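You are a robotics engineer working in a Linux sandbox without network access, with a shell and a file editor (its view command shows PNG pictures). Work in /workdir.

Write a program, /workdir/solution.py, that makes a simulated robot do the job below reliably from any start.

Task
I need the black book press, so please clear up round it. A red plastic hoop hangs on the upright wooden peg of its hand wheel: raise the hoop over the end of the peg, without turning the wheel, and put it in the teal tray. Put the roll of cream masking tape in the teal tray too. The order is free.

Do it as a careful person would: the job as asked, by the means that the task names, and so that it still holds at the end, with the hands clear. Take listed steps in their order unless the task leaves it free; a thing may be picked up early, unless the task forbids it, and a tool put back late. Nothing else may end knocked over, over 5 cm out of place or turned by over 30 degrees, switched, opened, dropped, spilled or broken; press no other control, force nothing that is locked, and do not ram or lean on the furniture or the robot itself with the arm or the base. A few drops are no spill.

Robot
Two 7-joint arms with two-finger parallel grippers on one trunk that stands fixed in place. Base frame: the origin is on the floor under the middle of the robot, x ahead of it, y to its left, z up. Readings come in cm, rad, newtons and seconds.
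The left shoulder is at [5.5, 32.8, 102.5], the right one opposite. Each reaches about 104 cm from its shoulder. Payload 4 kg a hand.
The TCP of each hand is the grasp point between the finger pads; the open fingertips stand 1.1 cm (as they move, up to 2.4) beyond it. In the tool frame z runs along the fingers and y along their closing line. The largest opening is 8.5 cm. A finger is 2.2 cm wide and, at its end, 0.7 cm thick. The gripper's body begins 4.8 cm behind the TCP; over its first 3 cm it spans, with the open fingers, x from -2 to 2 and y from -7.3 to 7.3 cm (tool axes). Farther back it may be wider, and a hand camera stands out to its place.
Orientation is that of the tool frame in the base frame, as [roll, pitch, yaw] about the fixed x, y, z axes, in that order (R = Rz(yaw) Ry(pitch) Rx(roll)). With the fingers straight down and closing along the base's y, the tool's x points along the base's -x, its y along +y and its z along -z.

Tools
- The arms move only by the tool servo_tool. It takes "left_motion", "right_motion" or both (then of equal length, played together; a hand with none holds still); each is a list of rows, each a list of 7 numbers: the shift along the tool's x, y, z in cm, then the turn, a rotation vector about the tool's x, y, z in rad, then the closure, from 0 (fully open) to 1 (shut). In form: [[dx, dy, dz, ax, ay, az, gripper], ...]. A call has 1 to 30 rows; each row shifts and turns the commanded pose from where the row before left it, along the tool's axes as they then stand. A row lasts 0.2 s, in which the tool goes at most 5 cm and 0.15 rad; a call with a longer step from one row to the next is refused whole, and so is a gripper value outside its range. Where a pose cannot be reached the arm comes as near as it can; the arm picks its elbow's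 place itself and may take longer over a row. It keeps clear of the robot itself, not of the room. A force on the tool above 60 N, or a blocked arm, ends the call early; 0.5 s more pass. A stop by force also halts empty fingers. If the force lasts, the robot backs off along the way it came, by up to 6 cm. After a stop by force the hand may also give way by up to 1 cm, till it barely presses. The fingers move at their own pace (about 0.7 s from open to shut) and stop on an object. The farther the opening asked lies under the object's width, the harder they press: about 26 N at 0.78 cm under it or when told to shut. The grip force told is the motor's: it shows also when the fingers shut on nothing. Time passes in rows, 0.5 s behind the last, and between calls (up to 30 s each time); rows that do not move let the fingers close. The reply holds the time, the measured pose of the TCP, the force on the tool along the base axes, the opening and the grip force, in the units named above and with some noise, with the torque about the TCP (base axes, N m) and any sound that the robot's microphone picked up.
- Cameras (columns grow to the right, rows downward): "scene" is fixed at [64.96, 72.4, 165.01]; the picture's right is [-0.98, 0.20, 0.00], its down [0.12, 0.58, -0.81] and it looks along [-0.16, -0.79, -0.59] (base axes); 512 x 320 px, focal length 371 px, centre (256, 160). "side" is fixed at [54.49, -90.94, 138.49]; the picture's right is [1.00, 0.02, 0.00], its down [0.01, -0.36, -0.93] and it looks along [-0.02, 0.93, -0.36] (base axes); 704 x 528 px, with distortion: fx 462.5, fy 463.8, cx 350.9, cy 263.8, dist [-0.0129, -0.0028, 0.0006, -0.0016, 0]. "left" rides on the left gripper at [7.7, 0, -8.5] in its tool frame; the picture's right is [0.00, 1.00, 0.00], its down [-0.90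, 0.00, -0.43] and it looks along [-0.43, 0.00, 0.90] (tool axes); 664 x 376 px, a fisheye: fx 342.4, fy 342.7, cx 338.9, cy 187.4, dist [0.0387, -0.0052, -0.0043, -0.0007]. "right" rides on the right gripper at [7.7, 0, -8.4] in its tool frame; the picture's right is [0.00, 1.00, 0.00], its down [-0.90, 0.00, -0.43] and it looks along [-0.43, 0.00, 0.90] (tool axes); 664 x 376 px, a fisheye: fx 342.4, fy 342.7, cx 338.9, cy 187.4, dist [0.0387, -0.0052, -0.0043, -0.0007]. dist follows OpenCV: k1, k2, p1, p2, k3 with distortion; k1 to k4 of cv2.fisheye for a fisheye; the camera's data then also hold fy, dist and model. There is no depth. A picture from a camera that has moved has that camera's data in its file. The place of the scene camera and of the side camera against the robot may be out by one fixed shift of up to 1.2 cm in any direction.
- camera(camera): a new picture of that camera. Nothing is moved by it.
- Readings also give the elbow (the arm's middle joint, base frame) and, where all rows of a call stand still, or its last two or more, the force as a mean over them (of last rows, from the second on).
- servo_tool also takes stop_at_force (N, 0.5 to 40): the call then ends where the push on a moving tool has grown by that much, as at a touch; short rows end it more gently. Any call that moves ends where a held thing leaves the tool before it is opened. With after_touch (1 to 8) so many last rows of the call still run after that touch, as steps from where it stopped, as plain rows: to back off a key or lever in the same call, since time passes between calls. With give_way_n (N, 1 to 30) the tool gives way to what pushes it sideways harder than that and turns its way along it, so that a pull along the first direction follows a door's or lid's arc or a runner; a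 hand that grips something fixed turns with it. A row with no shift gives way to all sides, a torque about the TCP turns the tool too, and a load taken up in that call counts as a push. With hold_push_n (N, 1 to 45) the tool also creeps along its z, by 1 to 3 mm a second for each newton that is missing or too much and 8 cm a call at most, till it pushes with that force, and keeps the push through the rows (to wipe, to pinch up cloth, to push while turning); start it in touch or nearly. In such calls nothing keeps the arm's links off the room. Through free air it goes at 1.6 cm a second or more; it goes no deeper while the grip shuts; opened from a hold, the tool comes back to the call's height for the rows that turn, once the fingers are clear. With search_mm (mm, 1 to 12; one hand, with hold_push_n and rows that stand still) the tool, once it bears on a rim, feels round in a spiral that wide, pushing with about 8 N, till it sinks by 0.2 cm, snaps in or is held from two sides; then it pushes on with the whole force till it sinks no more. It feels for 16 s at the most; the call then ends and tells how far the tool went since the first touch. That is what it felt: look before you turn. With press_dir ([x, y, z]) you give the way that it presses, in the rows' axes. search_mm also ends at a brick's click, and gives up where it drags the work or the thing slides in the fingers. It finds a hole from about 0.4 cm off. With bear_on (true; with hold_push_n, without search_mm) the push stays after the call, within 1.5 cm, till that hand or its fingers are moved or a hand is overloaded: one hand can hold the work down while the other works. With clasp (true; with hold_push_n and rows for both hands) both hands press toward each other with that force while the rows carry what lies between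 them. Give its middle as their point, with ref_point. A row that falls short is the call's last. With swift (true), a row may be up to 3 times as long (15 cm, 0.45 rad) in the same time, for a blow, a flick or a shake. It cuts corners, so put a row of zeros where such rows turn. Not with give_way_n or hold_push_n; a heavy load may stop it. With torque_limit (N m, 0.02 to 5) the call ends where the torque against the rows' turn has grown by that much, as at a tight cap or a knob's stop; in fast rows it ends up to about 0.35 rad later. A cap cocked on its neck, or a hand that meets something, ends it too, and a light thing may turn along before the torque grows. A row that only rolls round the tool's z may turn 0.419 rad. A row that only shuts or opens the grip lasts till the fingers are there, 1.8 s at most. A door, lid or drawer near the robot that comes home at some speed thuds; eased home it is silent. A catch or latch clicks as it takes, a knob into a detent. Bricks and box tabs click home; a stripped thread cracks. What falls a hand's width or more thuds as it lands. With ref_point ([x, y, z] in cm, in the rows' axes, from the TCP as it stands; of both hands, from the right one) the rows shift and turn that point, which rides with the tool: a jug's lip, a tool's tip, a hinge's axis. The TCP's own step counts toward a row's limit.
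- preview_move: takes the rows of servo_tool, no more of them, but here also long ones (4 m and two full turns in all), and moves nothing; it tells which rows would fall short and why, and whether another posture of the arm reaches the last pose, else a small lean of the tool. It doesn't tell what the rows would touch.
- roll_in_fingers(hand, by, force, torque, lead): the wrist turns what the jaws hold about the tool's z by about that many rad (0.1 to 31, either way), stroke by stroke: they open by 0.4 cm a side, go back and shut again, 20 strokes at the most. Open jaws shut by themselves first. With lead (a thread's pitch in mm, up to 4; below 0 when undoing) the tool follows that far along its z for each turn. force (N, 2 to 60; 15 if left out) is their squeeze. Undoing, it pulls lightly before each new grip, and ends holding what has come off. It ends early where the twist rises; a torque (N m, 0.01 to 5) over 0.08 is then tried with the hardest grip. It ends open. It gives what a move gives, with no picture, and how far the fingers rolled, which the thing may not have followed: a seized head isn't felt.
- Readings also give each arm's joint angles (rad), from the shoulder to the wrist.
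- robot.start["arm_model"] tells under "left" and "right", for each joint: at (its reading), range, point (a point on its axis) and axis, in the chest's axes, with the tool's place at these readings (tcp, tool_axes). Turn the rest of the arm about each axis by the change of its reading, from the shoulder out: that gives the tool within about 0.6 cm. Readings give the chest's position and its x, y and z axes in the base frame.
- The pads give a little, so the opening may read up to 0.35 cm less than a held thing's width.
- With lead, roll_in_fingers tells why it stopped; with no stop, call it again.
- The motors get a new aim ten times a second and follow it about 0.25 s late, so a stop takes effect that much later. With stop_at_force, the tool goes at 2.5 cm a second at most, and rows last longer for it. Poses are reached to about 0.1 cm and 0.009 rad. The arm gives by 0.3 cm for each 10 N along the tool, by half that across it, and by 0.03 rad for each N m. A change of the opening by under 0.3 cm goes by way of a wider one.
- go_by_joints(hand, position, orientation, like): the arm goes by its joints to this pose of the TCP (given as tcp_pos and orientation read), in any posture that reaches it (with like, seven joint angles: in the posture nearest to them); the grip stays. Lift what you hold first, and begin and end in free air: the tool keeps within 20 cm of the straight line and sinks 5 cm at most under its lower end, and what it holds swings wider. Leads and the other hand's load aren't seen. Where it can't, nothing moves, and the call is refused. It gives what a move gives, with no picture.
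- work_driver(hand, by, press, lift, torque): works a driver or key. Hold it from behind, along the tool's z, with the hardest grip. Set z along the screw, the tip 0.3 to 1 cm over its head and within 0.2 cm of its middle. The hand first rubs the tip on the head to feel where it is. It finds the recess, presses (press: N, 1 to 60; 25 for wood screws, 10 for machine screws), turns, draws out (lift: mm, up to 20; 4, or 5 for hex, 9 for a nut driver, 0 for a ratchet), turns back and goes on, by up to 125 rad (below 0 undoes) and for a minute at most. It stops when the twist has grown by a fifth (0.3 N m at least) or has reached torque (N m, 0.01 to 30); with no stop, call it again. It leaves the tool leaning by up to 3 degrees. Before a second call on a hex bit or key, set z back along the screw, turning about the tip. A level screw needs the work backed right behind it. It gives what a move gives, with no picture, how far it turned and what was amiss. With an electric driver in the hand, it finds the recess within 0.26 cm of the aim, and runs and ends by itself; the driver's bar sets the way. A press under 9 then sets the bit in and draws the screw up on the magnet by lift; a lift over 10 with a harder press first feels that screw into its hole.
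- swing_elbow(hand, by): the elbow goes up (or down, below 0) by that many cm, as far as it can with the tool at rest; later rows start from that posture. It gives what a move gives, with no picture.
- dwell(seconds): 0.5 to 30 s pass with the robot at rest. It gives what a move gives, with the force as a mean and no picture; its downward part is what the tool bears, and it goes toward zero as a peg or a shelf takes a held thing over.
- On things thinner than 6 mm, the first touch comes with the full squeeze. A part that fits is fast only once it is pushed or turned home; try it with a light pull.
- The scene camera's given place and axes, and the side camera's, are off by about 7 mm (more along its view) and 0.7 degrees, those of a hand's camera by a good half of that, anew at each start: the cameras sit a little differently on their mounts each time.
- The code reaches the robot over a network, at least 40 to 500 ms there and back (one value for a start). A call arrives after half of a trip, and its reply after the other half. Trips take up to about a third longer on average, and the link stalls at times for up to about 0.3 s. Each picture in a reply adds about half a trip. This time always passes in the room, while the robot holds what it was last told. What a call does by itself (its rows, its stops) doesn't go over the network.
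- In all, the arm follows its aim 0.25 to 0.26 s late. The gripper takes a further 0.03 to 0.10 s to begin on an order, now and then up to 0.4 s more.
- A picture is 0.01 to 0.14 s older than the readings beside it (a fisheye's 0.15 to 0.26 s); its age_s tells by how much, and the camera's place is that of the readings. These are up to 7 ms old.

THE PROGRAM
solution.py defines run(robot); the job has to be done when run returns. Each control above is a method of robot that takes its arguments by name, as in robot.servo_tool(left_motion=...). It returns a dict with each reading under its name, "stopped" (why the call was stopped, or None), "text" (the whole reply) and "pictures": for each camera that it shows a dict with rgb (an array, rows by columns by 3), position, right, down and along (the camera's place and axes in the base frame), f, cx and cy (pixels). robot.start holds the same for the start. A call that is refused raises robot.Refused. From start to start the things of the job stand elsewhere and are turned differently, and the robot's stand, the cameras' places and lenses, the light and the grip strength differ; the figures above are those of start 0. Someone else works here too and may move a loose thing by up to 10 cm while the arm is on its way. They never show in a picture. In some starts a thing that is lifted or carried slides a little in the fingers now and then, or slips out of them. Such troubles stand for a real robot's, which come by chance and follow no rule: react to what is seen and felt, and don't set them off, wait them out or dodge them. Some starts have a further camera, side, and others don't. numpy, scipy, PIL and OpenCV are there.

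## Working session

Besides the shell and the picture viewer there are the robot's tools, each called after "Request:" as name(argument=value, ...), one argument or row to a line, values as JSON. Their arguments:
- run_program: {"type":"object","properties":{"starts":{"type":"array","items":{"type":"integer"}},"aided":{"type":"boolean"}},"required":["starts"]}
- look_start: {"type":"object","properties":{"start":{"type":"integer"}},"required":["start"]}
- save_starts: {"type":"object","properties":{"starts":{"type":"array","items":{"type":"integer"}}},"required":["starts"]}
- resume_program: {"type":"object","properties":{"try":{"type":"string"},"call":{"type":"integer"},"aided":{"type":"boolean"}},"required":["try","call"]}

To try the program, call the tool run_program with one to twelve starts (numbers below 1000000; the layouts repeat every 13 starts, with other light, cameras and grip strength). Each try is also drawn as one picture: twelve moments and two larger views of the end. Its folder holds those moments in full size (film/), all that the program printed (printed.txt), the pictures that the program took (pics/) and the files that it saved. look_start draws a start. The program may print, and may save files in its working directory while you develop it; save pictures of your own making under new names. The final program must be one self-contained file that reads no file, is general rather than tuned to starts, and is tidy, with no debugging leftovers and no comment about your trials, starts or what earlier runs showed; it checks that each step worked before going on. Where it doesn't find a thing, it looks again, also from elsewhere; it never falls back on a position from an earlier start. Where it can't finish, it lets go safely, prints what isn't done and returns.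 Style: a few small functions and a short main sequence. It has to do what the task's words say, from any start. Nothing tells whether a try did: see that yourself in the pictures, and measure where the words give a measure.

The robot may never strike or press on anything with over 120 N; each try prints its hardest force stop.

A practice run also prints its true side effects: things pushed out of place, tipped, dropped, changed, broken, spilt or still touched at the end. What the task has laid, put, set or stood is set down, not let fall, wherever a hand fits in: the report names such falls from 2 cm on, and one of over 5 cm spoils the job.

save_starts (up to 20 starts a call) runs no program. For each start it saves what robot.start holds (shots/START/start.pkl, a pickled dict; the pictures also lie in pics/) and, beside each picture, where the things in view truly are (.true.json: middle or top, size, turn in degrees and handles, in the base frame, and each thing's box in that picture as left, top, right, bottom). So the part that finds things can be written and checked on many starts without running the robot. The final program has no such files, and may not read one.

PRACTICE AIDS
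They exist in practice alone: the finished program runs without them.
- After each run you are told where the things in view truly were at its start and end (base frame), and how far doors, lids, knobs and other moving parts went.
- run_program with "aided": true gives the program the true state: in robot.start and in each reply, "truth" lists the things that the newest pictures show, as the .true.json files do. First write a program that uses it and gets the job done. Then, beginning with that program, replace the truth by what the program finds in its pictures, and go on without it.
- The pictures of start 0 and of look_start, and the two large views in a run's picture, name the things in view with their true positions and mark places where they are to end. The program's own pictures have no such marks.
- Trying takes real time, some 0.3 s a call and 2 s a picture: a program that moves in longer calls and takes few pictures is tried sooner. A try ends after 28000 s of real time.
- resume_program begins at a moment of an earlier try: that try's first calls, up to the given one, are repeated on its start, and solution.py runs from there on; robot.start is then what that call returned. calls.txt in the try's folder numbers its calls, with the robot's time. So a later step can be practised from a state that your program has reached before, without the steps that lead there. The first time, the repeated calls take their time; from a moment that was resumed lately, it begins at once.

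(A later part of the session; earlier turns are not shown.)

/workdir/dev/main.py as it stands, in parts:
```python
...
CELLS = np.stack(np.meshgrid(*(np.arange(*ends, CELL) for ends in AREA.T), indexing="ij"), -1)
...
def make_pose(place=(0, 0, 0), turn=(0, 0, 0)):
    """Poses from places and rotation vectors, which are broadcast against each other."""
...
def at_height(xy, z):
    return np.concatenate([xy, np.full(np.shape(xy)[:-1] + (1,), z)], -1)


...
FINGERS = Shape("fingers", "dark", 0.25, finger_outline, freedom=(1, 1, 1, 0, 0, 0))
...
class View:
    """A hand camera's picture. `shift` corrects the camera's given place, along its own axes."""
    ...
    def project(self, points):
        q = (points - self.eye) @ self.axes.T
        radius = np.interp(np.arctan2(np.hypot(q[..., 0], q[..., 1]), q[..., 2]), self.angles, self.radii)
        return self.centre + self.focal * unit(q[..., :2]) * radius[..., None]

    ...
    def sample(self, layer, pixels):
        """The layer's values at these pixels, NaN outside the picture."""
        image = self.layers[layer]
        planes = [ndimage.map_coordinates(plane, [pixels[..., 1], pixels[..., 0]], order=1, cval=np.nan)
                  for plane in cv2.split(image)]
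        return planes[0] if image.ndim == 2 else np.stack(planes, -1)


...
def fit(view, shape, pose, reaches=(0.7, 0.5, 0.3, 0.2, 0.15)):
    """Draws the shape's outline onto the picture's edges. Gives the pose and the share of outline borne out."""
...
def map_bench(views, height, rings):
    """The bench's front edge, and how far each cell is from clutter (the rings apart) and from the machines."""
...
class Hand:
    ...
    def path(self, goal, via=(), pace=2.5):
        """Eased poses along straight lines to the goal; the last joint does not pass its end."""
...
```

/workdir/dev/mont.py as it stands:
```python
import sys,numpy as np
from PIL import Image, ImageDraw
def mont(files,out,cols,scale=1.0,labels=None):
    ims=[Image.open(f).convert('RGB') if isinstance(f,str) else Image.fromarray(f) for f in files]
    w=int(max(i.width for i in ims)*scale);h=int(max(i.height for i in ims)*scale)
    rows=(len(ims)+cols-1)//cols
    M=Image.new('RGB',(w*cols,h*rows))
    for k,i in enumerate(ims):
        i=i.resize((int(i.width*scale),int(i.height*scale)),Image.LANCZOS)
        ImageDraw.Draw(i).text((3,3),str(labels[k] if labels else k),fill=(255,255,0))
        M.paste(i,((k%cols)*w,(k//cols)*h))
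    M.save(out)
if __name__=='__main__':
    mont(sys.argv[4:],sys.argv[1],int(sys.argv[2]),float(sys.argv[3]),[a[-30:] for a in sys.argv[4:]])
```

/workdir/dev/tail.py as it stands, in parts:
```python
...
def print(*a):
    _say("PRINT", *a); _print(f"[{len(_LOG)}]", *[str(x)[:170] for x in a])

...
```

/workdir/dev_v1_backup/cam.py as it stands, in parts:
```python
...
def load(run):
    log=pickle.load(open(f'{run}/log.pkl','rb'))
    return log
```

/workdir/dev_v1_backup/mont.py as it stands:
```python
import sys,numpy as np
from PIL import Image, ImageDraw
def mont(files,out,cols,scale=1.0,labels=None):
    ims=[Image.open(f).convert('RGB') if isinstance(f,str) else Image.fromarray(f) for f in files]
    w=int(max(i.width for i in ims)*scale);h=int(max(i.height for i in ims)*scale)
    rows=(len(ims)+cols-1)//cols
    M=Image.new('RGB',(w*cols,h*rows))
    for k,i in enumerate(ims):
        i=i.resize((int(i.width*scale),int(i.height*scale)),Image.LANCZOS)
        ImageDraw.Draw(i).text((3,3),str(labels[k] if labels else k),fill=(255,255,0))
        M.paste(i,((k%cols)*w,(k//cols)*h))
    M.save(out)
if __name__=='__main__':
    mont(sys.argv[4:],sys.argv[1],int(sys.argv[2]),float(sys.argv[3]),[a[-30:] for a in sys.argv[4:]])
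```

```bash
cd /workdir && cut -c1-190 runs/006_start9/debug.txt | head -75
```

```text
[14] survey 4 tray: 1.00 at [ 78.75 -30.46  86.24] tilt 0 err [ 0.25 -0.16  0.29] truetilt 0
[14] survey 4 hoop: 1.00 at [ 74.75  -8.17 111.43] tilt 39 err [ 0.15 -0.17  0.23] truetilt 39
[14] survey 4 tape roll: 1.00 at [64.71  8.14 87.28] tilt 0 err [0.11 0.04 0.28] truetilt 0
[14] PLAN hoop 1.2 right tcp [ 70.93  -8.03 109.79] z [ 0.81 -0.01 -0.58] x [0.03 1.   0.03] relay [ 60.4 -24. ] front 52.4
[18]   creep right to [ 50.84 -22.07 124.56] short 0.11 gap 3.18 q [-0.04  0.09 -0.42  1.23  0.19  1.41 -0.36]
[19]   creep right to [ 50.94 -22.09 125.53] short 0.14 gap 3.18 q [-0.03  0.1  -0.42  1.19  0.2   1.45 -0.36]
[20] PRINT Looking again: row 8 steps farther than a row can; nothing moved.
[28] survey 4 tray: 1.00 at [ 78.74 -30.43  86.29] tilt 0 err [ 0.24 -0.13  0.34] truetilt 0
[28] survey 4 hoop: 1.00 at [ 74.74  -8.17 111.5 ] tilt 39 err [ 0.14 -0.17  0.3 ] truetilt 39
[28] survey 4 tape roll: 1.00 at [64.7   8.1  87.24] tilt 0 err [ 0.1  -0.    0.24] truetilt 0
[28] PLAN hoop 1.2 right tcp [ 70.93  -8.03 109.86] z [ 0.81 -0.01 -0.58] x [0.03 1.   0.02] relay [ 60.4 -24. ] front 52.4
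[32]   creep right to [ 50.79 -21.89 124.45] short 0.06 gap 3.13 q [-0.03  0.09 -0.42  1.23  0.2   1.41 -0.38]
[33]   creep right to [ 50.84 -21.91 125.47] short 0.04 gap 3.13 q [-0.03  0.1  -0.42  1.19  0.21  1.45 -0.37]
[34] PRINT Looking again: row 8 steps farther than a row can; nothing moved.
[42] survey 4 tray: 1.00 at [ 78.76 -30.47  86.26] tilt 0 err [ 0.26 -0.17  0.31] truetilt 0
[42] survey 4 hoop: 1.00 at [ 74.79  -8.16 111.44] tilt 39 err [ 0.19 -0.16  0.24] truetilt 39
[42] survey 4 tape roll: 1.00 at [64.7   8.16 87.44] tilt 0 err [0.1  0.06 0.44] truetilt 0
[42] PLAN hoop 1.2 right tcp [ 70.98  -8.02 109.8 ] z [ 0.81 -0.   -0.58] x [0.02 1.   0.03] relay [ 60.4 -24. ] front 52.4
[46]   creep right to [ 50.96 -21.91 124.51] short 0.15 gap 3.1 q [-0.03  0.1  -0.42  1.22  0.21  1.43 -0.38]
[47]   creep right to [ 50.85 -21.94 125.61] short 0.11 gap 3.1 q [-0.02  0.11 -0.42  1.17  0.21  1.46 -0.38]
[48] PRINT Looking again: row 8 steps farther than a row can; nothing moved.
[56] survey 4 tray: 1.00 at [ 78.78 -30.51  86.26] tilt 0 err [ 0.28 -0.21  0.31] truetilt 0
[56] survey 4 hoop: 1.00 at [ 74.78  -8.22 111.46] tilt 40 err [ 0.18 -0.22  0.26] truetilt 39
[56] survey 4 tape roll: 1.00 at [64.73  8.11 87.26] tilt 0 err [0.13 0.01 0.26] truetilt 0
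[56] PLAN tape roll 1.1 right tcp [62.36 10.84 89.04] z [ 0.14  0.1  -0.98] x [0.8  0.58 0.17] relay [60.  16.8] front 52.4
[59]   see tape roll: 0.96 at [64.7   8.2  86.89] tilt 0 err [ 0.1   0.1  -0.11] truetilt 0
[61]   creep right to [62.33 10.93 88.66] short 0.03 gap 2.55 q [ 0.5   1.05 -0.53  0.76  0.49  1.24 -0.24]
[64] STOPPED stopped in row 12 (right hand): the force on the tool passed its limit at 60 N (the readings are from after th
[66] STOPPED stopped in row 2 (right hand): the force on the tool changed by as much as was asked; the commanded pose now l
[66]   creep right to [ 69.87 -10.43  87.16] short 9.29 gap 1.48 q [ 0.25  0.87 -0.39  0.84  0.43  1.32 -0.67]
[68] STOPPED stopped in row 6 (right hand): the force on the tool changed by as much as was asked; the commanded pose now l
[68]   creep right to [ 68.94 -10.26 101.42] short 3.59 gap 1.97 q [ 0.25  0.88 -0.39  0.78  0.41  1.4  -0.64]
[69] STOPPED stopped in row 3 (right hand): the force on the tool changed by as much as was asked; the commanded pose now l
[69]   creep right to [ 69.54 -10.34  98.88] short 1.00 gap 1.97 q [ 0.25  0.88 -0.39  0.78  0.41  1.4  -0.64]
[70] PRINT Looking again: the right hand did not get where it was to go: stopped in row 12 (right hand): the force on the tool passed its limit at 60 N (the readings are from after the stop)
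[78] survey 4 tray: 1.00 at [ 78.82 -30.38  86.16] tilt 0 err [ 0.32 -0.08  0.21] truetilt 0
[78] survey 4 hoop: 1.00 at [ 74.84  -7.56 111.18] tilt 77 err [ 0.24 -0.36 -0.12] truetilt 36
[78] survey 4 tape roll: 1.00 at [ 70.28 -10.43  89.65] tilt 0 err [-0.02 -0.33  0.85] truetilt 6
[78] PLAN tape roll 77.9 right tcp [68.53 -7.27 91.43] z [ 0.16  0.07 -0.98] x [0.9  0.4  0.17] relay [60.4  6.8] front 52.4
[81]   see tape roll: 0.96 at [ 70.44 -10.01  88.6 ] tilt 0 err [ 0.14  0.09 -0.2 ] truetilt 6
[82] STOPPED stopped in row 4 (right hand): the arm was blocked (hand on something outside); the commanded pose is now the 
[85]   creep right to [ 67.6   -7.12 104.03] short 0.15 gap 3.12 q [ 0.22  0.69 -0.38  0.97  0.26  1.2  -0.12]
[86]   creep right to [ 67.7   -7.08 104.92] short 0.02 gap 3.12 q [ 0.22  0.69 -0.38  0.94  0.26  1.23 -0.11]
[87] PRINT Looking again: the right hand did not get where it was to go: stopped in row 4 (right hand): the arm was blocked (hand on something outside); the commanded pose is now the measure
[95] survey 4 tray: 1.00 at [ 78.76 -30.48  86.29] tilt 0 err [ 0.26 -0.18  0.34] truetilt 0
[95] survey 4 hoop: 1.00 at [ 75.22  -6.2  111.59] tilt 44 err [ 0.12 -0.2   0.29] truetilt 43
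[95] survey 4 tape roll: 1.00 at [ 70.36 -10.5   89.75] tilt 0 err [ 0.06 -0.4   0.95] truetilt 6
[95] PLAN tape roll 77.9 right tcp [68.61 -7.34 91.53] z [ 0.16  0.07 -0.98] x [0.9  0.4  0.17] relay [60.4  6.8] front 52.4
[98]   see tape roll: 0.96 at [ 70.4  -10.04  88.61] tilt 0 err [ 0.1   0.06 -0.19] truetilt 6
[99] STOPPED stopped in row 4 (right hand): the arm was blocked (hand on something outside); the commanded pose is now the 
[102]   creep right to [ 67.39  -7.31 103.61] short 0.14 gap 3.07 q [ 0.28  0.68 -0.26  0.98  0.19  1.19 -0.07]
[103]   creep right to [ 67.43  -7.34 104.48] short 0.05 gap 3.07 q [ 0.28  0.68 -0.26  0.95  0.19  1.22 -0.07]
[104] PRINT Looking again: the right hand did not get where it was to go: stopped in row 4 (right hand): the arm was blocked (hand on something outside); the commanded pose is now the measur
[112] survey 4 tray: 1.00 at [ 78.75 -30.46  86.26] tilt 0 err [ 0.25 -0.16  0.31] truetilt 0
[112] survey 4 hoop: 1.00 at [ 75.54  -5.4  111.56] tilt 46 err [ 0.14 -0.2   0.26] truetilt 45
[112] survey 4 tape roll: 1.00 at [ 70.29 -10.44  89.73] tilt 0 err [-0.01 -0.34  0.93] truetilt 6
[112] PLAN hoop 1.2 right tcp [ 71.98  -4.75 109.52] z [ 0.84 -0.24 -0.49] x [ 0.23  0.97 -0.09] relay [60.4  6.8] front 52.4
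[116]   creep right to [ 50.76 -22.02 124.46] short 0.11 gap 3.09 q [ 0.28  0.07 -0.06  1.24  0.15  1.41 -0.34]
[117]   creep right to [ 50.83 -21.98 125.53] short 0.02 gap 3.09 q [ 0.29  0.08 -0.06  1.2   0.15  1.45 -0.34]
[118] PRINT Looking again: row 5 steps farther than a row can; nothing moved.
[126] survey 4 tray: 1.00 at [ 78.77 -30.47  86.25] tilt 0 err [ 0.27 -0.17  0.3 ] truetilt 0
[126] survey 4 hoop: 1.00 at [ 75.57  -5.38 111.55] tilt 46 err [ 0.17 -0.18  0.25] truetilt 45
[126] survey 4 tape roll: 1.00 at [ 70.33 -10.47  89.74] tilt 0 err [ 0.03 -0.37  0.94] truetilt 6
[126] PLAN hoop 1.2 right tcp [ 72.    -4.73 109.52] z [ 0.84 -0.24 -0.49] x [ 0.23  0.97 -0.09] relay [60.4  7.2] front 52.4
[130]   creep right to [ 50.87 -21.91 124.54] short 0.10 gap 3.12 q [ 0.28  0.08 -0.07  1.23  0.15  1.42 -0.34]
[131]   creep right to [ 50.78 -21.94 125.58] short 0.05 gap 3.12 q [ 0.28  0.09 -0.07  1.18  0.15  1.46 -0.33]
[132] PRINT Looking again: row 5 steps farther than a row can; nothing moved.
[140] survey 4 tray: 1.00 at [ 78.76 -30.47  86.27] tilt 0 err [ 0.26 -0.17  0.32] truetilt 0
[140] survey 4 hoop: 1.00 at [ 75.56  -5.39 111.53] tilt 46 err [ 0.16 -0.19  0.23] truetilt 45
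[140] survey 4 tape roll: 1.00 at [ 70.18 -10.56  90.19] tilt 0 err [-0.12 -0.46  1.39] truetilt 6
[140] PLAN hoop 1.2 right tcp [ 72.    -4.74 109.5 ] z [ 0.84 -0.24 -0.49] x [ 0.23  0.97 -0.09] relay [60.4  6.8] front 52.4
[144]   creep right to [ 50.87 -21.9  124.5 ] short 0.12 gap 3.11 q [ 0.26  0.08 -0.08  1.23  0.15  1.41 -0.33]
[145]   creep right to [ 50.88 -21.98 125.42] short 0.02 gap 3.11 q [ 0.27  0.09 -0.08  1.19  0.15  1.45 -0.33]
[146] PRINT Looking again: row 5 steps farther than a row can; nothing moved.
[154] survey 4 tray: 1.00 at [ 78.76 -30.44  86.25] tilt 0 err [ 0.26 -0.14  0.3 ] truetilt 0
```

View /workdir/runs/006_start9/film.png

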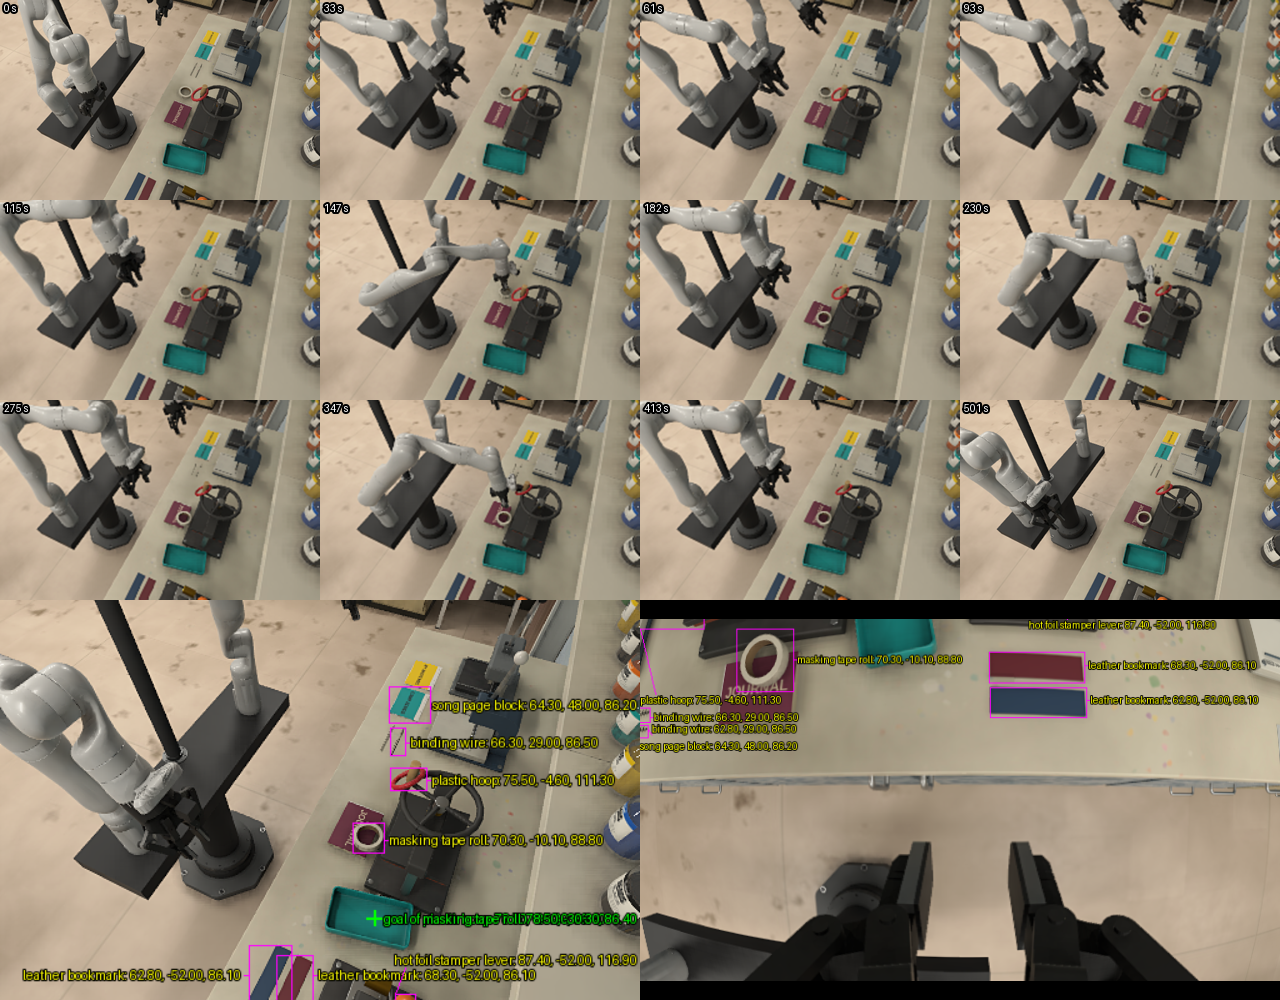

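```bash
cd /workdir && cat > dev/lib.py <<'E'
import sys,time,pickle; sys.path.insert(0,'/workdir/dev')
import numpy as np
from main import *
import main
from mont import mont
np.set_printoptions(suppress=True,precision=2,linewidth=200)
def tool(st,h): return make_pose(st[h+'_tcp_pos'],Rotation.from_euler('xyz',st[h+'_orientation']).as_rotvec())
def calib(pic,st,h):
    v=View(pic);T=tool(st,h); P,sup=fit(v,FINGERS,T,(1.0,.5,.25,.12,.08))
    return v.axes@(T[:3,3]-P[:3,3]),sup
class Run:
    def __init__(s,name):
        s.L=pickle.load(open(f'/workdir/runs/{name}/log.pkl','rb')); s.sh={}
        for l in s.L:
            for h,p in l['pictures'].items():
                if h in('left','right') and h not in s.sh: s.sh[h]=calib(p,l['state'],h)[0]
    def views(s,a,b):
        return [View(p,s.sh[h]) for l in s.L[a-1:b] for h,p in l['pictures'].items() if h in s.sh]
    def rgbs(s,calls):
        return [p['rgb'] for c in calls for h,p in s.L[c-1]['pictures'].items()]
    def cams(s): return [i+1 for i,l in enumerate(s.L) if l['call']=='camera']
    def truth(s,c,name):
        for t in s.L[c-1]['state'].get('truth',[]):
            if name in t['name']: return t
    def hands(s):
        class R: start=s.L[0]['state']
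        return [Hand(R,'left'),Hand(R,'right')]
def mappic(V,B):
    a,b=[np.nan_to_num(v.sample('rgb',v.project(at_height(CELLS,B.height)))) for v in V[2:4]]
    im=np.clip(np.where(CELLS[...,1:]>0,a,b)*150,0,255)
    im[B.to_clutter>0]*=[0.7,1.2,0.7]; im[B.to_machine<0]+=[90,0,90]
    im[::25]=im[::25]*.7+70; im[:,5::25]=im[:,5::25]*.7+70
    return np.clip(im,0,255).astype(np.uint8)[::-1,::-1]
E
cat > dev/t11.py <<'E'
from lib import *
ims=[]
for n in ('006_start9','006_start2','006_start12'):
    R=Run(n); V=R.views(7,14); B=map_bench(V,86.2,[]); ims.append(mappic(V,B))
mont(ims,'dev/m1.png',1,3)
R=Run('006_start9')
for c in (63,64): print(R.L[c-1]['state']['right_tcp_pos'],R.L[c-1]['state']['right_orientation'],R.L[c-1]['state']['right_elbow'])
for t in R.L[13]['state']['truth']: print({k:v for k,v in t.items() if k not in('box','boxes')})
E
python3 dev/t11.py | cut -c1-260
```

```text
[62.22, 11.0, 95.18] [-3.135, -0.173, 0.621] [37.01, -15.7, 125.01]
[69.93, -10.53, 96.46] [3.131, -0.209, -0.115] [36.96, -26.07, 130.05]
{'name': 'plastic hoop', 'centre': [74.6, -8.0, 111.2], 'size': [9.3, 9.3, 1.7], 'yaw': 90.0, 'tilt': 39, 'foot_top_z': [107.6, 114.8]}
{'name': 'finished tray', 'top': [78.5, -30.3, 86.4], 'size': [18.8, 9.8], 'yaw': -169.0}
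{'name': 'masking tape roll', 'centre': [64.6, 8.1, 87.0], 'size': [8.4, 8.4, 2.0], 'yaw': -20.0, 'tilt': 0, 'foot_top_z': [86.0, 88.0]}
{'name': 'book press crank wheel', 'centre': [83.5, -8.0, 111.3], 'handles': [[75.8, -8.0, 115.0]], 'moves': 'turns', 'axis': [0.0, 0.0, -1.0], 'pivot': [84.3, -8.0, 111.0], 'now': 0.0, 'shut_open': [0.0, 1080.0]}
{'name': 'binding wire', 'centre': [62.8, 29.0, 86.5], 'size': [12.8, 1.1, 1.0], 'yaw': -90.0, 'tilt': 0, 'foot_top_z': [86.0, 86.9]}
{'name': 'binding wire', 'centre': [66.3, 29.0, 86.5], 'size': [12.8, 1.1, 1.0], 'yaw': -90.0, 'tilt': 0, 'foot_top_z': [86.0, 86.9]}
{'name': 'glued journal', 'centre': [66.3, -8.0, 86.7], 'size': [15.0, 11.0, 1.4], 'yaw': -90.0, 'tilt': 0, 'foot_top_z': [86.0, 87.4]}
{'name': 'book press platen', 'centre': [84.3, -8.0, 97.1], 'moves': 'slides', 'axis': [0.0, 0.0, -1.0], 'now': 0.0, 'shut_open': [0.0, 5.9]}
{'name': 'wire closer lever', 'centre': [90.1, 40.0, 114.8], 'handles': [[90.7, 40.0, 118.4]], 'moves': 'turns', 'axis': [0.0, -1.0, 0.0], 'pivot': [88.5, 40.0, 104.0], 'now': -0.0, 'shut_open': [0.0, 60.0]}
{'name': 'book press rubber pad', 'centre': [84.3, -8.0, 95.3], 'moves': 'slides', 'axis': [0.0, 0.0, 1.0], 'now': -0.0, 'shut_open': [0.0, 1.2]}
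{'name': 'finished tray', 'centre': [78.5, -30.3, 87.7], 'size': [20.0, 11.0, 3.5], 'yaw': -169.0, 'tilt': 0, 'foot_top_z': [86.0, 89.5]}
{'name': 'song page block', 'centre': [64.3, 48.0, 86.2], 'size': [14.8, 10.5, 0.4], 'yaw': -90.0, 'tilt': 0, 'foot_top_z': [86.0, 86.4]}
```

View /workdir/dev/m1.png

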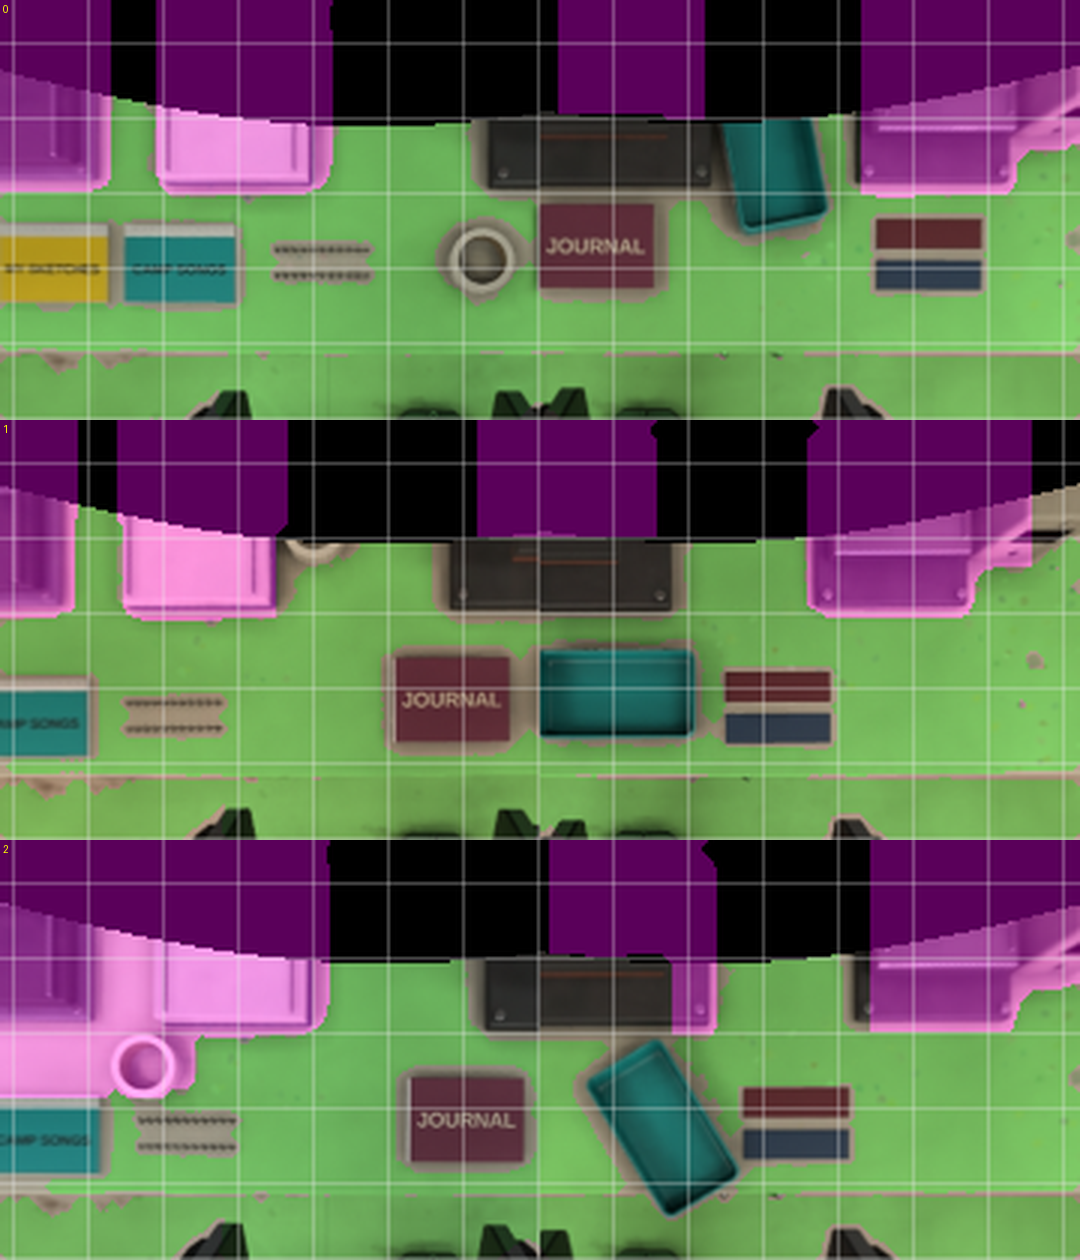

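```bash
cd /workdir && cut -c1-150 runs/006_start2/debug.txt | sed 's/ q \[.*//' | grep -v "tips in ring"
```

```text
[14] survey 4 tray: 1.00 at [ 62.74 -11.01  86.14] tilt 0 err [-0.26  0.09  0.19] truetilt 0
[14] survey 4 hoop: 1.00 at [ 74.38  -3.03 111.35] tilt 39 err [-0.22 -0.03  0.15] truetilt 39
[14] survey 4 tape roll: 1.00 at [84.55 29.5  87.11] tilt 0 err [-0.25 -0.2   0.11] truetilt 0
[14] PLAN hoop 0.1 right tcp [ 70.78  -3.03 109.94] z [ 0.63  0.01 -0.77] x [-0.    1.    0.01] relay [60.  27.6] front 52.0
[17]   see hoop: 0.87 at [ 74.41  -3.17 111.19] tilt 39 err [-0.19 -0.17 -0.01] truetilt 39
[19]   creep right to [ 70.79  -3.15 109.83] short 0.18 gap 2.65
[21]   creep right to [ 71.51  -3.19 110.79] short 0.23 gap 1.49
[22]   creep right to [ 71.45  -3.   123.37] short 0.11 gap 1.49
[25]   held hoop: 0.74 at [ 62.84 -15.59  94.41] tilt 1 err [-0.06  0.01  0.21] truetilt 1
[25]   see tray: 0.68 at [ 62.9  -11.17  86.04] tilt 0 err [-0.1  -0.07  0.09] truetilt 0
[27]   creep right to [ 60.81 -12.91  89.76] short 0.09 gap 1.49
[29] STOPPED stopped in row 9 (right hand): the force on the tool changed by as much as was asked; the commanded pose now l
[29]   creep right to [ 60.75 -12.9   87.04] short 1.78 gap 1.49
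[31]   creep right to [ 60.75 -12.93  93.83] short 0.04 gap 1.95
[32]   creep right to [ 60.73 -12.92  98.14] short 0.12 gap 1.95
[41] survey 4 tray: 1.00 at [ 62.77 -11.11  86.15] tilt 0 err [-0.23 -0.01  0.2 ] truetilt 0
[41] survey 4 hoop: 1.00 at [ 62.73 -15.61  86.99] tilt 0 err [-0.17  0.09 -0.01] truetilt 0
[41] survey 4 tape roll: 1.00 at [84.41 29.52 87.05] tilt 0 err [-0.39 -0.18  0.05] truetilt 0
[41] PLAN tape roll 8.8 left tcp [82.03 26.74 88.9 ] z [ 0.3  -0.17 -0.94] x [ 0.81 -0.47  0.34] relay [60.  27.6] front 52.0
[44]   see tape roll: 0.98 at [84.79 29.5  86.78] tilt 0 err [-0.01 -0.2  -0.22] truetilt 0
[46]   creep left to [82.41 26.72 88.63] short 0.12 gap 2.55
[49] STOPPED stopped in row 9 (left hand): the held thing left the tool; the commanded pose is now the measured one
[52]   creep left to [ 72.79  14.71 100.25] short 0.11 gap 1.87
[53]   creep left to [ 72.75  14.81 101.25] short 0.09 gap 1.87
[54] PRINT Looking again: the left hand did not get where it was to go: stopped in row 9 (left hand): the held thing left the tool; the commanded pose
[62] survey 4 tray: 1.00 at [ 62.77 -11.15  86.26] tilt 0 err [-0.23 -0.05  0.31] truetilt 0
[62] survey 4 hoop: 1.00 at [ 62.73 -15.62  87.09] tilt 0 err [-0.17  0.08  0.09] truetilt 0
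[62] survey 4 tape roll: 1.00 at [82.93 26.55 87.05] tilt 0 err [-0.17 -0.15  0.05] truetilt 0
[62] PLAN tape roll 16.1 left tcp [79.62 28.12 88.89] z [ 0.2   0.28 -0.94] x [-0.55 -0.76 -0.34] relay [60.  27.6] front 52.0
[66]   see tape roll: 1.00 at [82.9  26.63 86.78] tilt 0 err [-0.2  -0.07 -0.22] truetilt 0
[68]   creep left to [79.59 28.2  88.62] short 0.34 gap 2.56
[71] STOPPED stopped in row 2 (left hand): the held thing left the tool; the commanded pose is now the measured one
[74]   creep left to [ 78.76  26.9  100.16] short 0.15 gap 1.9
[75]   creep left to [ 78.65  26.81 101.11] short 0.19 gap 1.9
[77] PRINT Looking again: the left hand did not get where it was to go: stopped in row 2 (left hand): the held thing left the tool; the commanded pose
[85] survey 4 tray: 1.00 at [ 62.77 -11.12  86.25] tilt 0 err [-0.23 -0.02  0.3 ] truetilt 0
[85] survey 4 hoop: 1.00 at [ 62.74 -15.62  87.08] tilt 0 err [-0.16  0.08  0.08] truetilt 0
[85] survey 4 tape roll: 1.00 at [80.81 29.89 87.02] tilt 0 err [-0.19 -0.21  0.02] truetilt 0
[85] PLAN tape roll 2.2 left tcp [78.16 27.42 88.8 ] z [ 0.13 -0.12 -0.98] x [ 0.73 -0.66  0.17] relay [60.  27.6] front 52.0
[88]   see tape roll: 0.97 at [80.91 29.81 86.82] tilt 0 err [-0.09 -0.29 -0.18] truetilt 0
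[90]   creep left to [78.27 27.35 88.6 ] short 0.23 gap 2.55
[94]   held tape roll: 0.69 at [62.79 -6.89 94.07] tilt 1 err [ 0.09 -0.19 -0.23] truetilt 2
[94]   see tray: 0.58 at [ 63.04 -11.29  85.75] tilt 0 err [ 0.04 -0.19 -0.2 ] truetilt 0
[94]   see hoop: 1.00 at [ 62.93 -15.86  86.91] tilt 0 err [ 0.03 -0.16 -0.09] truetilt 0
[96]   creep left to [60.87 -9.27 89.92] short 0.14 gap 1.52
[98] STOPPED stopped in row 7 (left hand): the force on the tool changed by as much as was asked; the commanded pose now li
[98]   creep left to [60.93 -9.4  87.15] short 2.12 gap 1.52
[100]   creep left to [60.14 -8.94 94.22] short 0.08 gap 1.93
[101]   creep left to [60.11 -8.9  98.25] short 0.08 gap 1.93
[110] survey 4 tray: 1.00 at [ 62.72 -11.1   86.23] tilt 0 err [-0.28  0.    0.28] truetilt 0
[110] survey 4 hoop: 1.00 at [ 62.67 -15.61  87.01] tilt 0 err [-0.23  0.09  0.01] truetilt 0
[110] survey 4 tape roll: 1.00 at [62.7  -6.68 87.84] tilt 0 err [-0.3   0.02  0.44] truetilt 0
[111]   creep left to [ 45.  42. 120.] short 0.15 gap 8.53
[112]   creep right to [ 45. -42. 120.] short 0.12 gap 8.51
```

```bash
cd /workdir && cut -c1-150 runs/006_start12/debug.txt | sed 's/ q \[.*//' | grep -v "tips in ring" | sed -n '8,200p'
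```

```text
[28] survey 4 tray: 1.00 at [ 60.89 -17.06  86.47] tilt 0 err [0.29 0.14 0.52] truetilt 0
[28] survey 4 hoop: 1.00 at [ 74.54  -7.88 111.82] tilt 39 err [-0.06  0.12  0.62] truetilt 39
[28] survey 4 tape roll: 1.00 at [69.09 51.25 87.24] tilt 0 err [ 0.09 -0.15  0.24] truetilt 0
[28] PLAN hoop 0.2 right tcp [ 70.93  -7.76 110.42] z [ 0.63 -0.01 -0.77] x [0.03 1.   0.01] relay [60.4 25.2] front 52.4
[31]   see hoop: 0.87 at [ 74.33  -7.49 111.46] tilt 40 err [-0.27  0.51  0.26] truetilt 39
[33]   creep right to [ 70.73  -7.39 110.04] short 0.24 gap 2.64
[35]   creep right to [ 71.37  -7.34 110.98] short 0.33 gap 1.38
[36]   creep right to [ 71.18  -7.15 123.48] short 0.09 gap 1.38
[39]   held hoop: 0.72 at [ 57.56 -19.24  94.49] tilt 3 err [0.46 0.16 0.29] truetilt 3
[39]   see tray: 0.67 at [ 61.04 -17.11  86.25] tilt 0 err [0.44 0.09 0.3 ] truetilt 0
[41]   creep right to [ 57.99 -16.3   89.99] short 0.16 gap 1.36
[43] STOPPED stopped in row 8 (right hand): the force on the tool changed by as much as was asked; the commanded pose now l
[43]   creep right to [ 58.11 -16.29  87.37] short 1.53 gap 1.36
[45]   creep right to [ 58.07 -16.13  93.88] short 0.06 gap 1.94
[46]   creep right to [ 58.07 -16.12  98.47] short 0.07 gap 1.94
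[55] survey 4 tray: 1.00 at [ 60.95 -17.03  86.45] tilt 0 err [0.35 0.17 0.5 ] truetilt 0
[55] survey 4 hoop: 1.00 at [ 57.15 -19.63  87.43] tilt 0 err [0.35 0.17 0.43] truetilt 0
[55] survey 4 tape roll: 1.00 at [69.09 51.26 87.2 ] tilt 0 err [ 0.09 -0.14  0.2 ] truetilt 0
[55] PLAN tape roll 2.1 left tcp [66.43 48.74 89.04] z [ 0.28 -0.2  -0.94] x [ 0.76 -0.55  0.34] relay [60.4 25.2] front 52.4
[58]   see tape roll: 0.96 at [69.12 51.37 86.95] tilt 0 err [ 0.12 -0.03 -0.05] truetilt 0
[60]   creep left to [66.47 48.86 88.79] short 0.24 gap 2.63
[63] STOPPED stopped in row 10 (left hand): the held thing left the tool; the commanded pose is now the measured one
[66]   creep left to [ 64.23  35.03 100.27] short 0.16 gap 1.88
[67]   creep left to [ 64.35  34.92 101.25] short 0.07 gap 1.88
[68] PRINT Looking again: the left hand did not get where it was to go: stopped in row 10 (left hand): the held thing left the tool; the commanded pos
[76] survey 4 tray: 1.00 at [ 60.92 -17.03  86.4 ] tilt 0 err [0.32 0.17 0.45] truetilt 0
[76] survey 4 hoop: 1.00 at [ 57.11 -19.63  87.34] tilt 0 err [0.31 0.17 0.34] truetilt 0
[76] survey 4 tape roll: 1.00 at [68.5  47.3  87.21] tilt 0 err [-0.   -0.1   0.21] truetilt 0
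[76] PLAN tape roll 2.0 left tcp [66.12 44.51 89.05] z [ 0.3  -0.17 -0.94] x [ 0.81 -0.47  0.34] relay [60.4 25.6] front 52.4
[79]   see tape roll: 0.98 at [68.62 47.34 86.9 ] tilt 0 err [ 0.12 -0.06 -0.1 ] truetilt 0
[81]   creep left to [66.24 44.55 88.75] short 0.17 gap 2.57
[85]   held tape roll: 0.68 at [ 65.19 -14.74  92.79] tilt 6 err [ 0.19 -0.04 -0.21] truetilt 8
[85]   see tray: 0.11 at [ 64.56 -22.51  85.59] tilt 0 err [ 3.96 -5.31 -0.36] truetilt 0
[87]   held tape roll: 0.69 at [ 64.9  -14.42 100.22] tilt 1 err [ 0.1  -0.12 -0.18] truetilt 2
[87]   see tray: 0.85 at [ 60.81 -17.19  85.77] tilt 0 err [ 0.21  0.01 -0.18] truetilt 0
[87]   see hoop: 1.00 at [ 56.96 -19.76  86.84] tilt 0 err [ 0.16  0.04 -0.16] truetilt 0
[89]   held tape roll: 0.70 at [ 64.7  -14.95  93.54] tilt 0 err [ 0.1  -0.15 -0.16] truetilt 1
[89]   see tray: 0.52 at [ 60.33 -17.44  84.76] tilt 0 err [-0.27 -0.24 -1.19] truetilt 0
[89]   see hoop: 0.97 at [ 56.9  -19.71  86.78] tilt 0 err [ 0.1   0.09 -0.22] truetilt 0
[91]   held tape roll: 0.69 at [ 64.55 -14.92  92.8 ] tilt 0 err [ 0.05 -0.22 -0.2 ] truetilt 2
[91]   see tray: 0.16 at [ 72.58 -16.99  86.18] tilt 0 err [11.98  0.21  0.23] truetilt 0
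[93]   held tape roll: 0.69 at [ 64.31 -14.98  98.46] tilt 1 err [ 0.11 -0.18 -0.14] truetilt 1
[93]   see tray: 0.78 at [ 60.77 -17.29  85.75] tilt 0 err [ 0.17 -0.09 -0.2 ] truetilt 0
[93]   see hoop: 1.00 at [ 56.91 -19.88  86.78] tilt 0 err [ 0.11 -0.08 -0.22] truetilt 0
[95]   held tape roll: 0.70 at [ 64.5  -14.73  93.84] tilt 0 err [ 0.1  -0.23 -0.26] truetilt 1
[95]   see tray: 0.67 at [ 60.78 -17.27  85.8 ] tilt 0 err [ 0.18 -0.07 -0.15] truetilt 0
[95]   see hoop: 1.00 at [ 56.91 -19.87  86.85] tilt 0 err [ 0.11 -0.07 -0.15] truetilt 0
[97]   creep left to [ 61.17 -15.02  91.28] short 0.13 gap 0.99
[99] STOPPED stopped in row 9 (left hand): the force on the tool changed by as much as was asked; the commanded pose now li
[99]   creep left to [ 61.17 -15.15  87.3 ] short 3.16 gap 0.99
[101]   creep left to [ 61.01 -14.03  95.32] short 0.05 gap 1.9
[102]   creep left to [ 61.03 -13.98  98.4 ] short 0.14 gap 1.9
[111] survey 4 tray: 1.00 at [ 60.94 -17.05  86.51] tilt 0 err [0.34 0.15 0.56] truetilt 0
[111] survey 4 hoop: 1.00 at [ 57.12 -19.66  87.42] tilt 0 err [0.32 0.14 0.42] truetilt 0
[111] survey 4 tape roll: 1.00 at [ 64.88 -14.84  88.45] tilt 0 err [0.18 0.06 1.05] truetilt 0
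[112]   creep left to [ 45.  42. 120.] short 0.09 gap 8.49
[113]   creep right to [ 45. -42. 120.] short 0.23 gap 8.51
```

```bash
cd /workdir && grep "tips in ring" runs/006_start12/debug.txt runs/006_start2/debug.txt; cat > dev/t12.py <<'E'
from lib import *
for n,rng in (('006_start12',range(60,100)),('006_start2',range(46,100))):
    R=Run(n)
    print(n,[(c,R.L[c-1]['state']['left_finger_gap'],R.L[c-1]['state']['left_grasp_force'],round(R.L[c-1]['state']['clock'])) for c in rng if R.L[c-1]['state']['left_grasp_force']>3])
R=Run('006_start12'); mont(R.rgbs([58,79,85,89,91,95]),'dev/m1.png',2)
print(R.L[62]['text'])
E
python3 dev/t12.py
```

```text
runs/006_start12/debug.txt:[39]   gap 1.36 tips in ring [ 3.26 -0.03 -1.27] z [-0.05 -0.03 -1.  ]
runs/006_start12/debug.txt:[85]   gap 0.99 tips in ring [3.4  0.24 0.94] z [-0.02  0.24 -0.97]
runs/006_start12/debug.txt:[87]   gap 0.99 tips in ring [3.41 0.24 0.95] z [-0.02  0.24 -0.97]
runs/006_start12/debug.txt:[89]   gap 0.99 tips in ring [3.44 0.24 0.98] z [-0.02  0.24 -0.97]
runs/006_start12/debug.txt:[91]   gap 0.99 tips in ring [3.39 0.23 0.88] z [-0.02  0.23 -0.97]
runs/006_start12/debug.txt:[93]   gap 0.99 tips in ring [3.46 0.24 0.92] z [-0.02  0.24 -0.97]
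runs/006_start12/debug.txt:[95]   gap 0.99 tips in ring [3.48 0.23 0.95] z [-0.02  0.23 -0.97]
runs/006_start2/debug.txt:[25]   gap 1.49 tips in ring [ 3.6   0.01 -1.3 ] z [ 0.    0.01 -1.  ]
runs/006_start2/debug.txt:[94]   gap 1.52 tips in ring [ 3.34  0.16 -0.4 ] z [-0.01  0.16 -0.99]
006_start12 [(61, 1.48, 27.5, 152), (62, 1.48, 27.5, 153), (63, 0.0, 20.4, 156), (64, 0.0, 20.8, 157), (82, 1.23, 27.9, 200), (83, 1.09, 27.9, 201), (84, 0.99, 27.6, 207), (85, 0.99, 27.6, 207), (86, 0.99, 27.8, 210), (87, 0.99, 27.8, 210), (88, 0.99, 27.9, 213), (89, 0.99, 27.9, 213), (90, 0.99, 27.7, 217), (91, 0.99, 27.7, 217), (92, 0.99, 27.5, 219), (93, 0.99, 27.5, 219), (94, 0.99, 28.2, 221), (95, 0.99, 28.2, 221), (96, 0.99, 27.7, 223), (97, 0.99, 27.1, 226), (98, 0.99, 28.1, 227), (99, 0.99, 27.3, 230)]
006_start2 [(47, 1.58, 22.7, 120), (48, 1.58, 22.4, 121), (49, 0.01, 18.8, 123), (50, 0.01, 18.6, 124), (69, 1.52, 22.7, 171), (70, 0.0, 18.6, 172), (71, 0.0, 18.7, 173), (72, 0.0, 18.8, 174), (91, 1.61, 23.0, 220), (92, 1.61, 23.1, 222), (93, 1.52, 23.1, 226), (94, 1.52, 23.1, 226), (95, 1.52, 23.0, 227), (96, 1.52, 23.1, 230), (97, 1.52, 22.7, 231), (98, 1.52, 23.0, 233)]
clock: 155.9
left_tcp_pos: [65.65, 33.75, 95.47]
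left_orientation: [3.115, -0.347, -0.528]
left_force: [0.1, -4.4, -0.7]
left_moment: [0.35, -0.04, 0.12]
left_finger_gap: 0.0
left_grasp_force: 20.4
left_joint angles: [-0.698, 0.853, -1.136, 1.405, 0.714, 1.021, 0.098]
left_elbow: [29.55, 53.93, 130.87]
right_tcp_pos: [45.01, -42.18, 119.95]
right_orientation: [-3.14, -0.441, 0.003]
right_force: [0.5, -0.6, -1.5]
right_moment: [0.09, 0.0, 0.07]
right_finger_gap: 8.47
right_grasp_force: 0.0
right_joint angles: [-0.161, -0.098, 0.162, 1.555, -0.129, 1.265, 0.342]
right_elbow: [2.07, -32.84, 144.55]
left joints allow a turn about the tool's z of: [3.142, -4.189]
chest position: [0.01, -0.04, 102.48]
chest axes: [[1.0, -0.0003, -0.0001], [0.0003, 1.0, 0.0005], [0.0001, -0.0005, 1.0]]
stopped in row 10 (left hand): the held thing left the tool; the commanded pose is now the measured one
```

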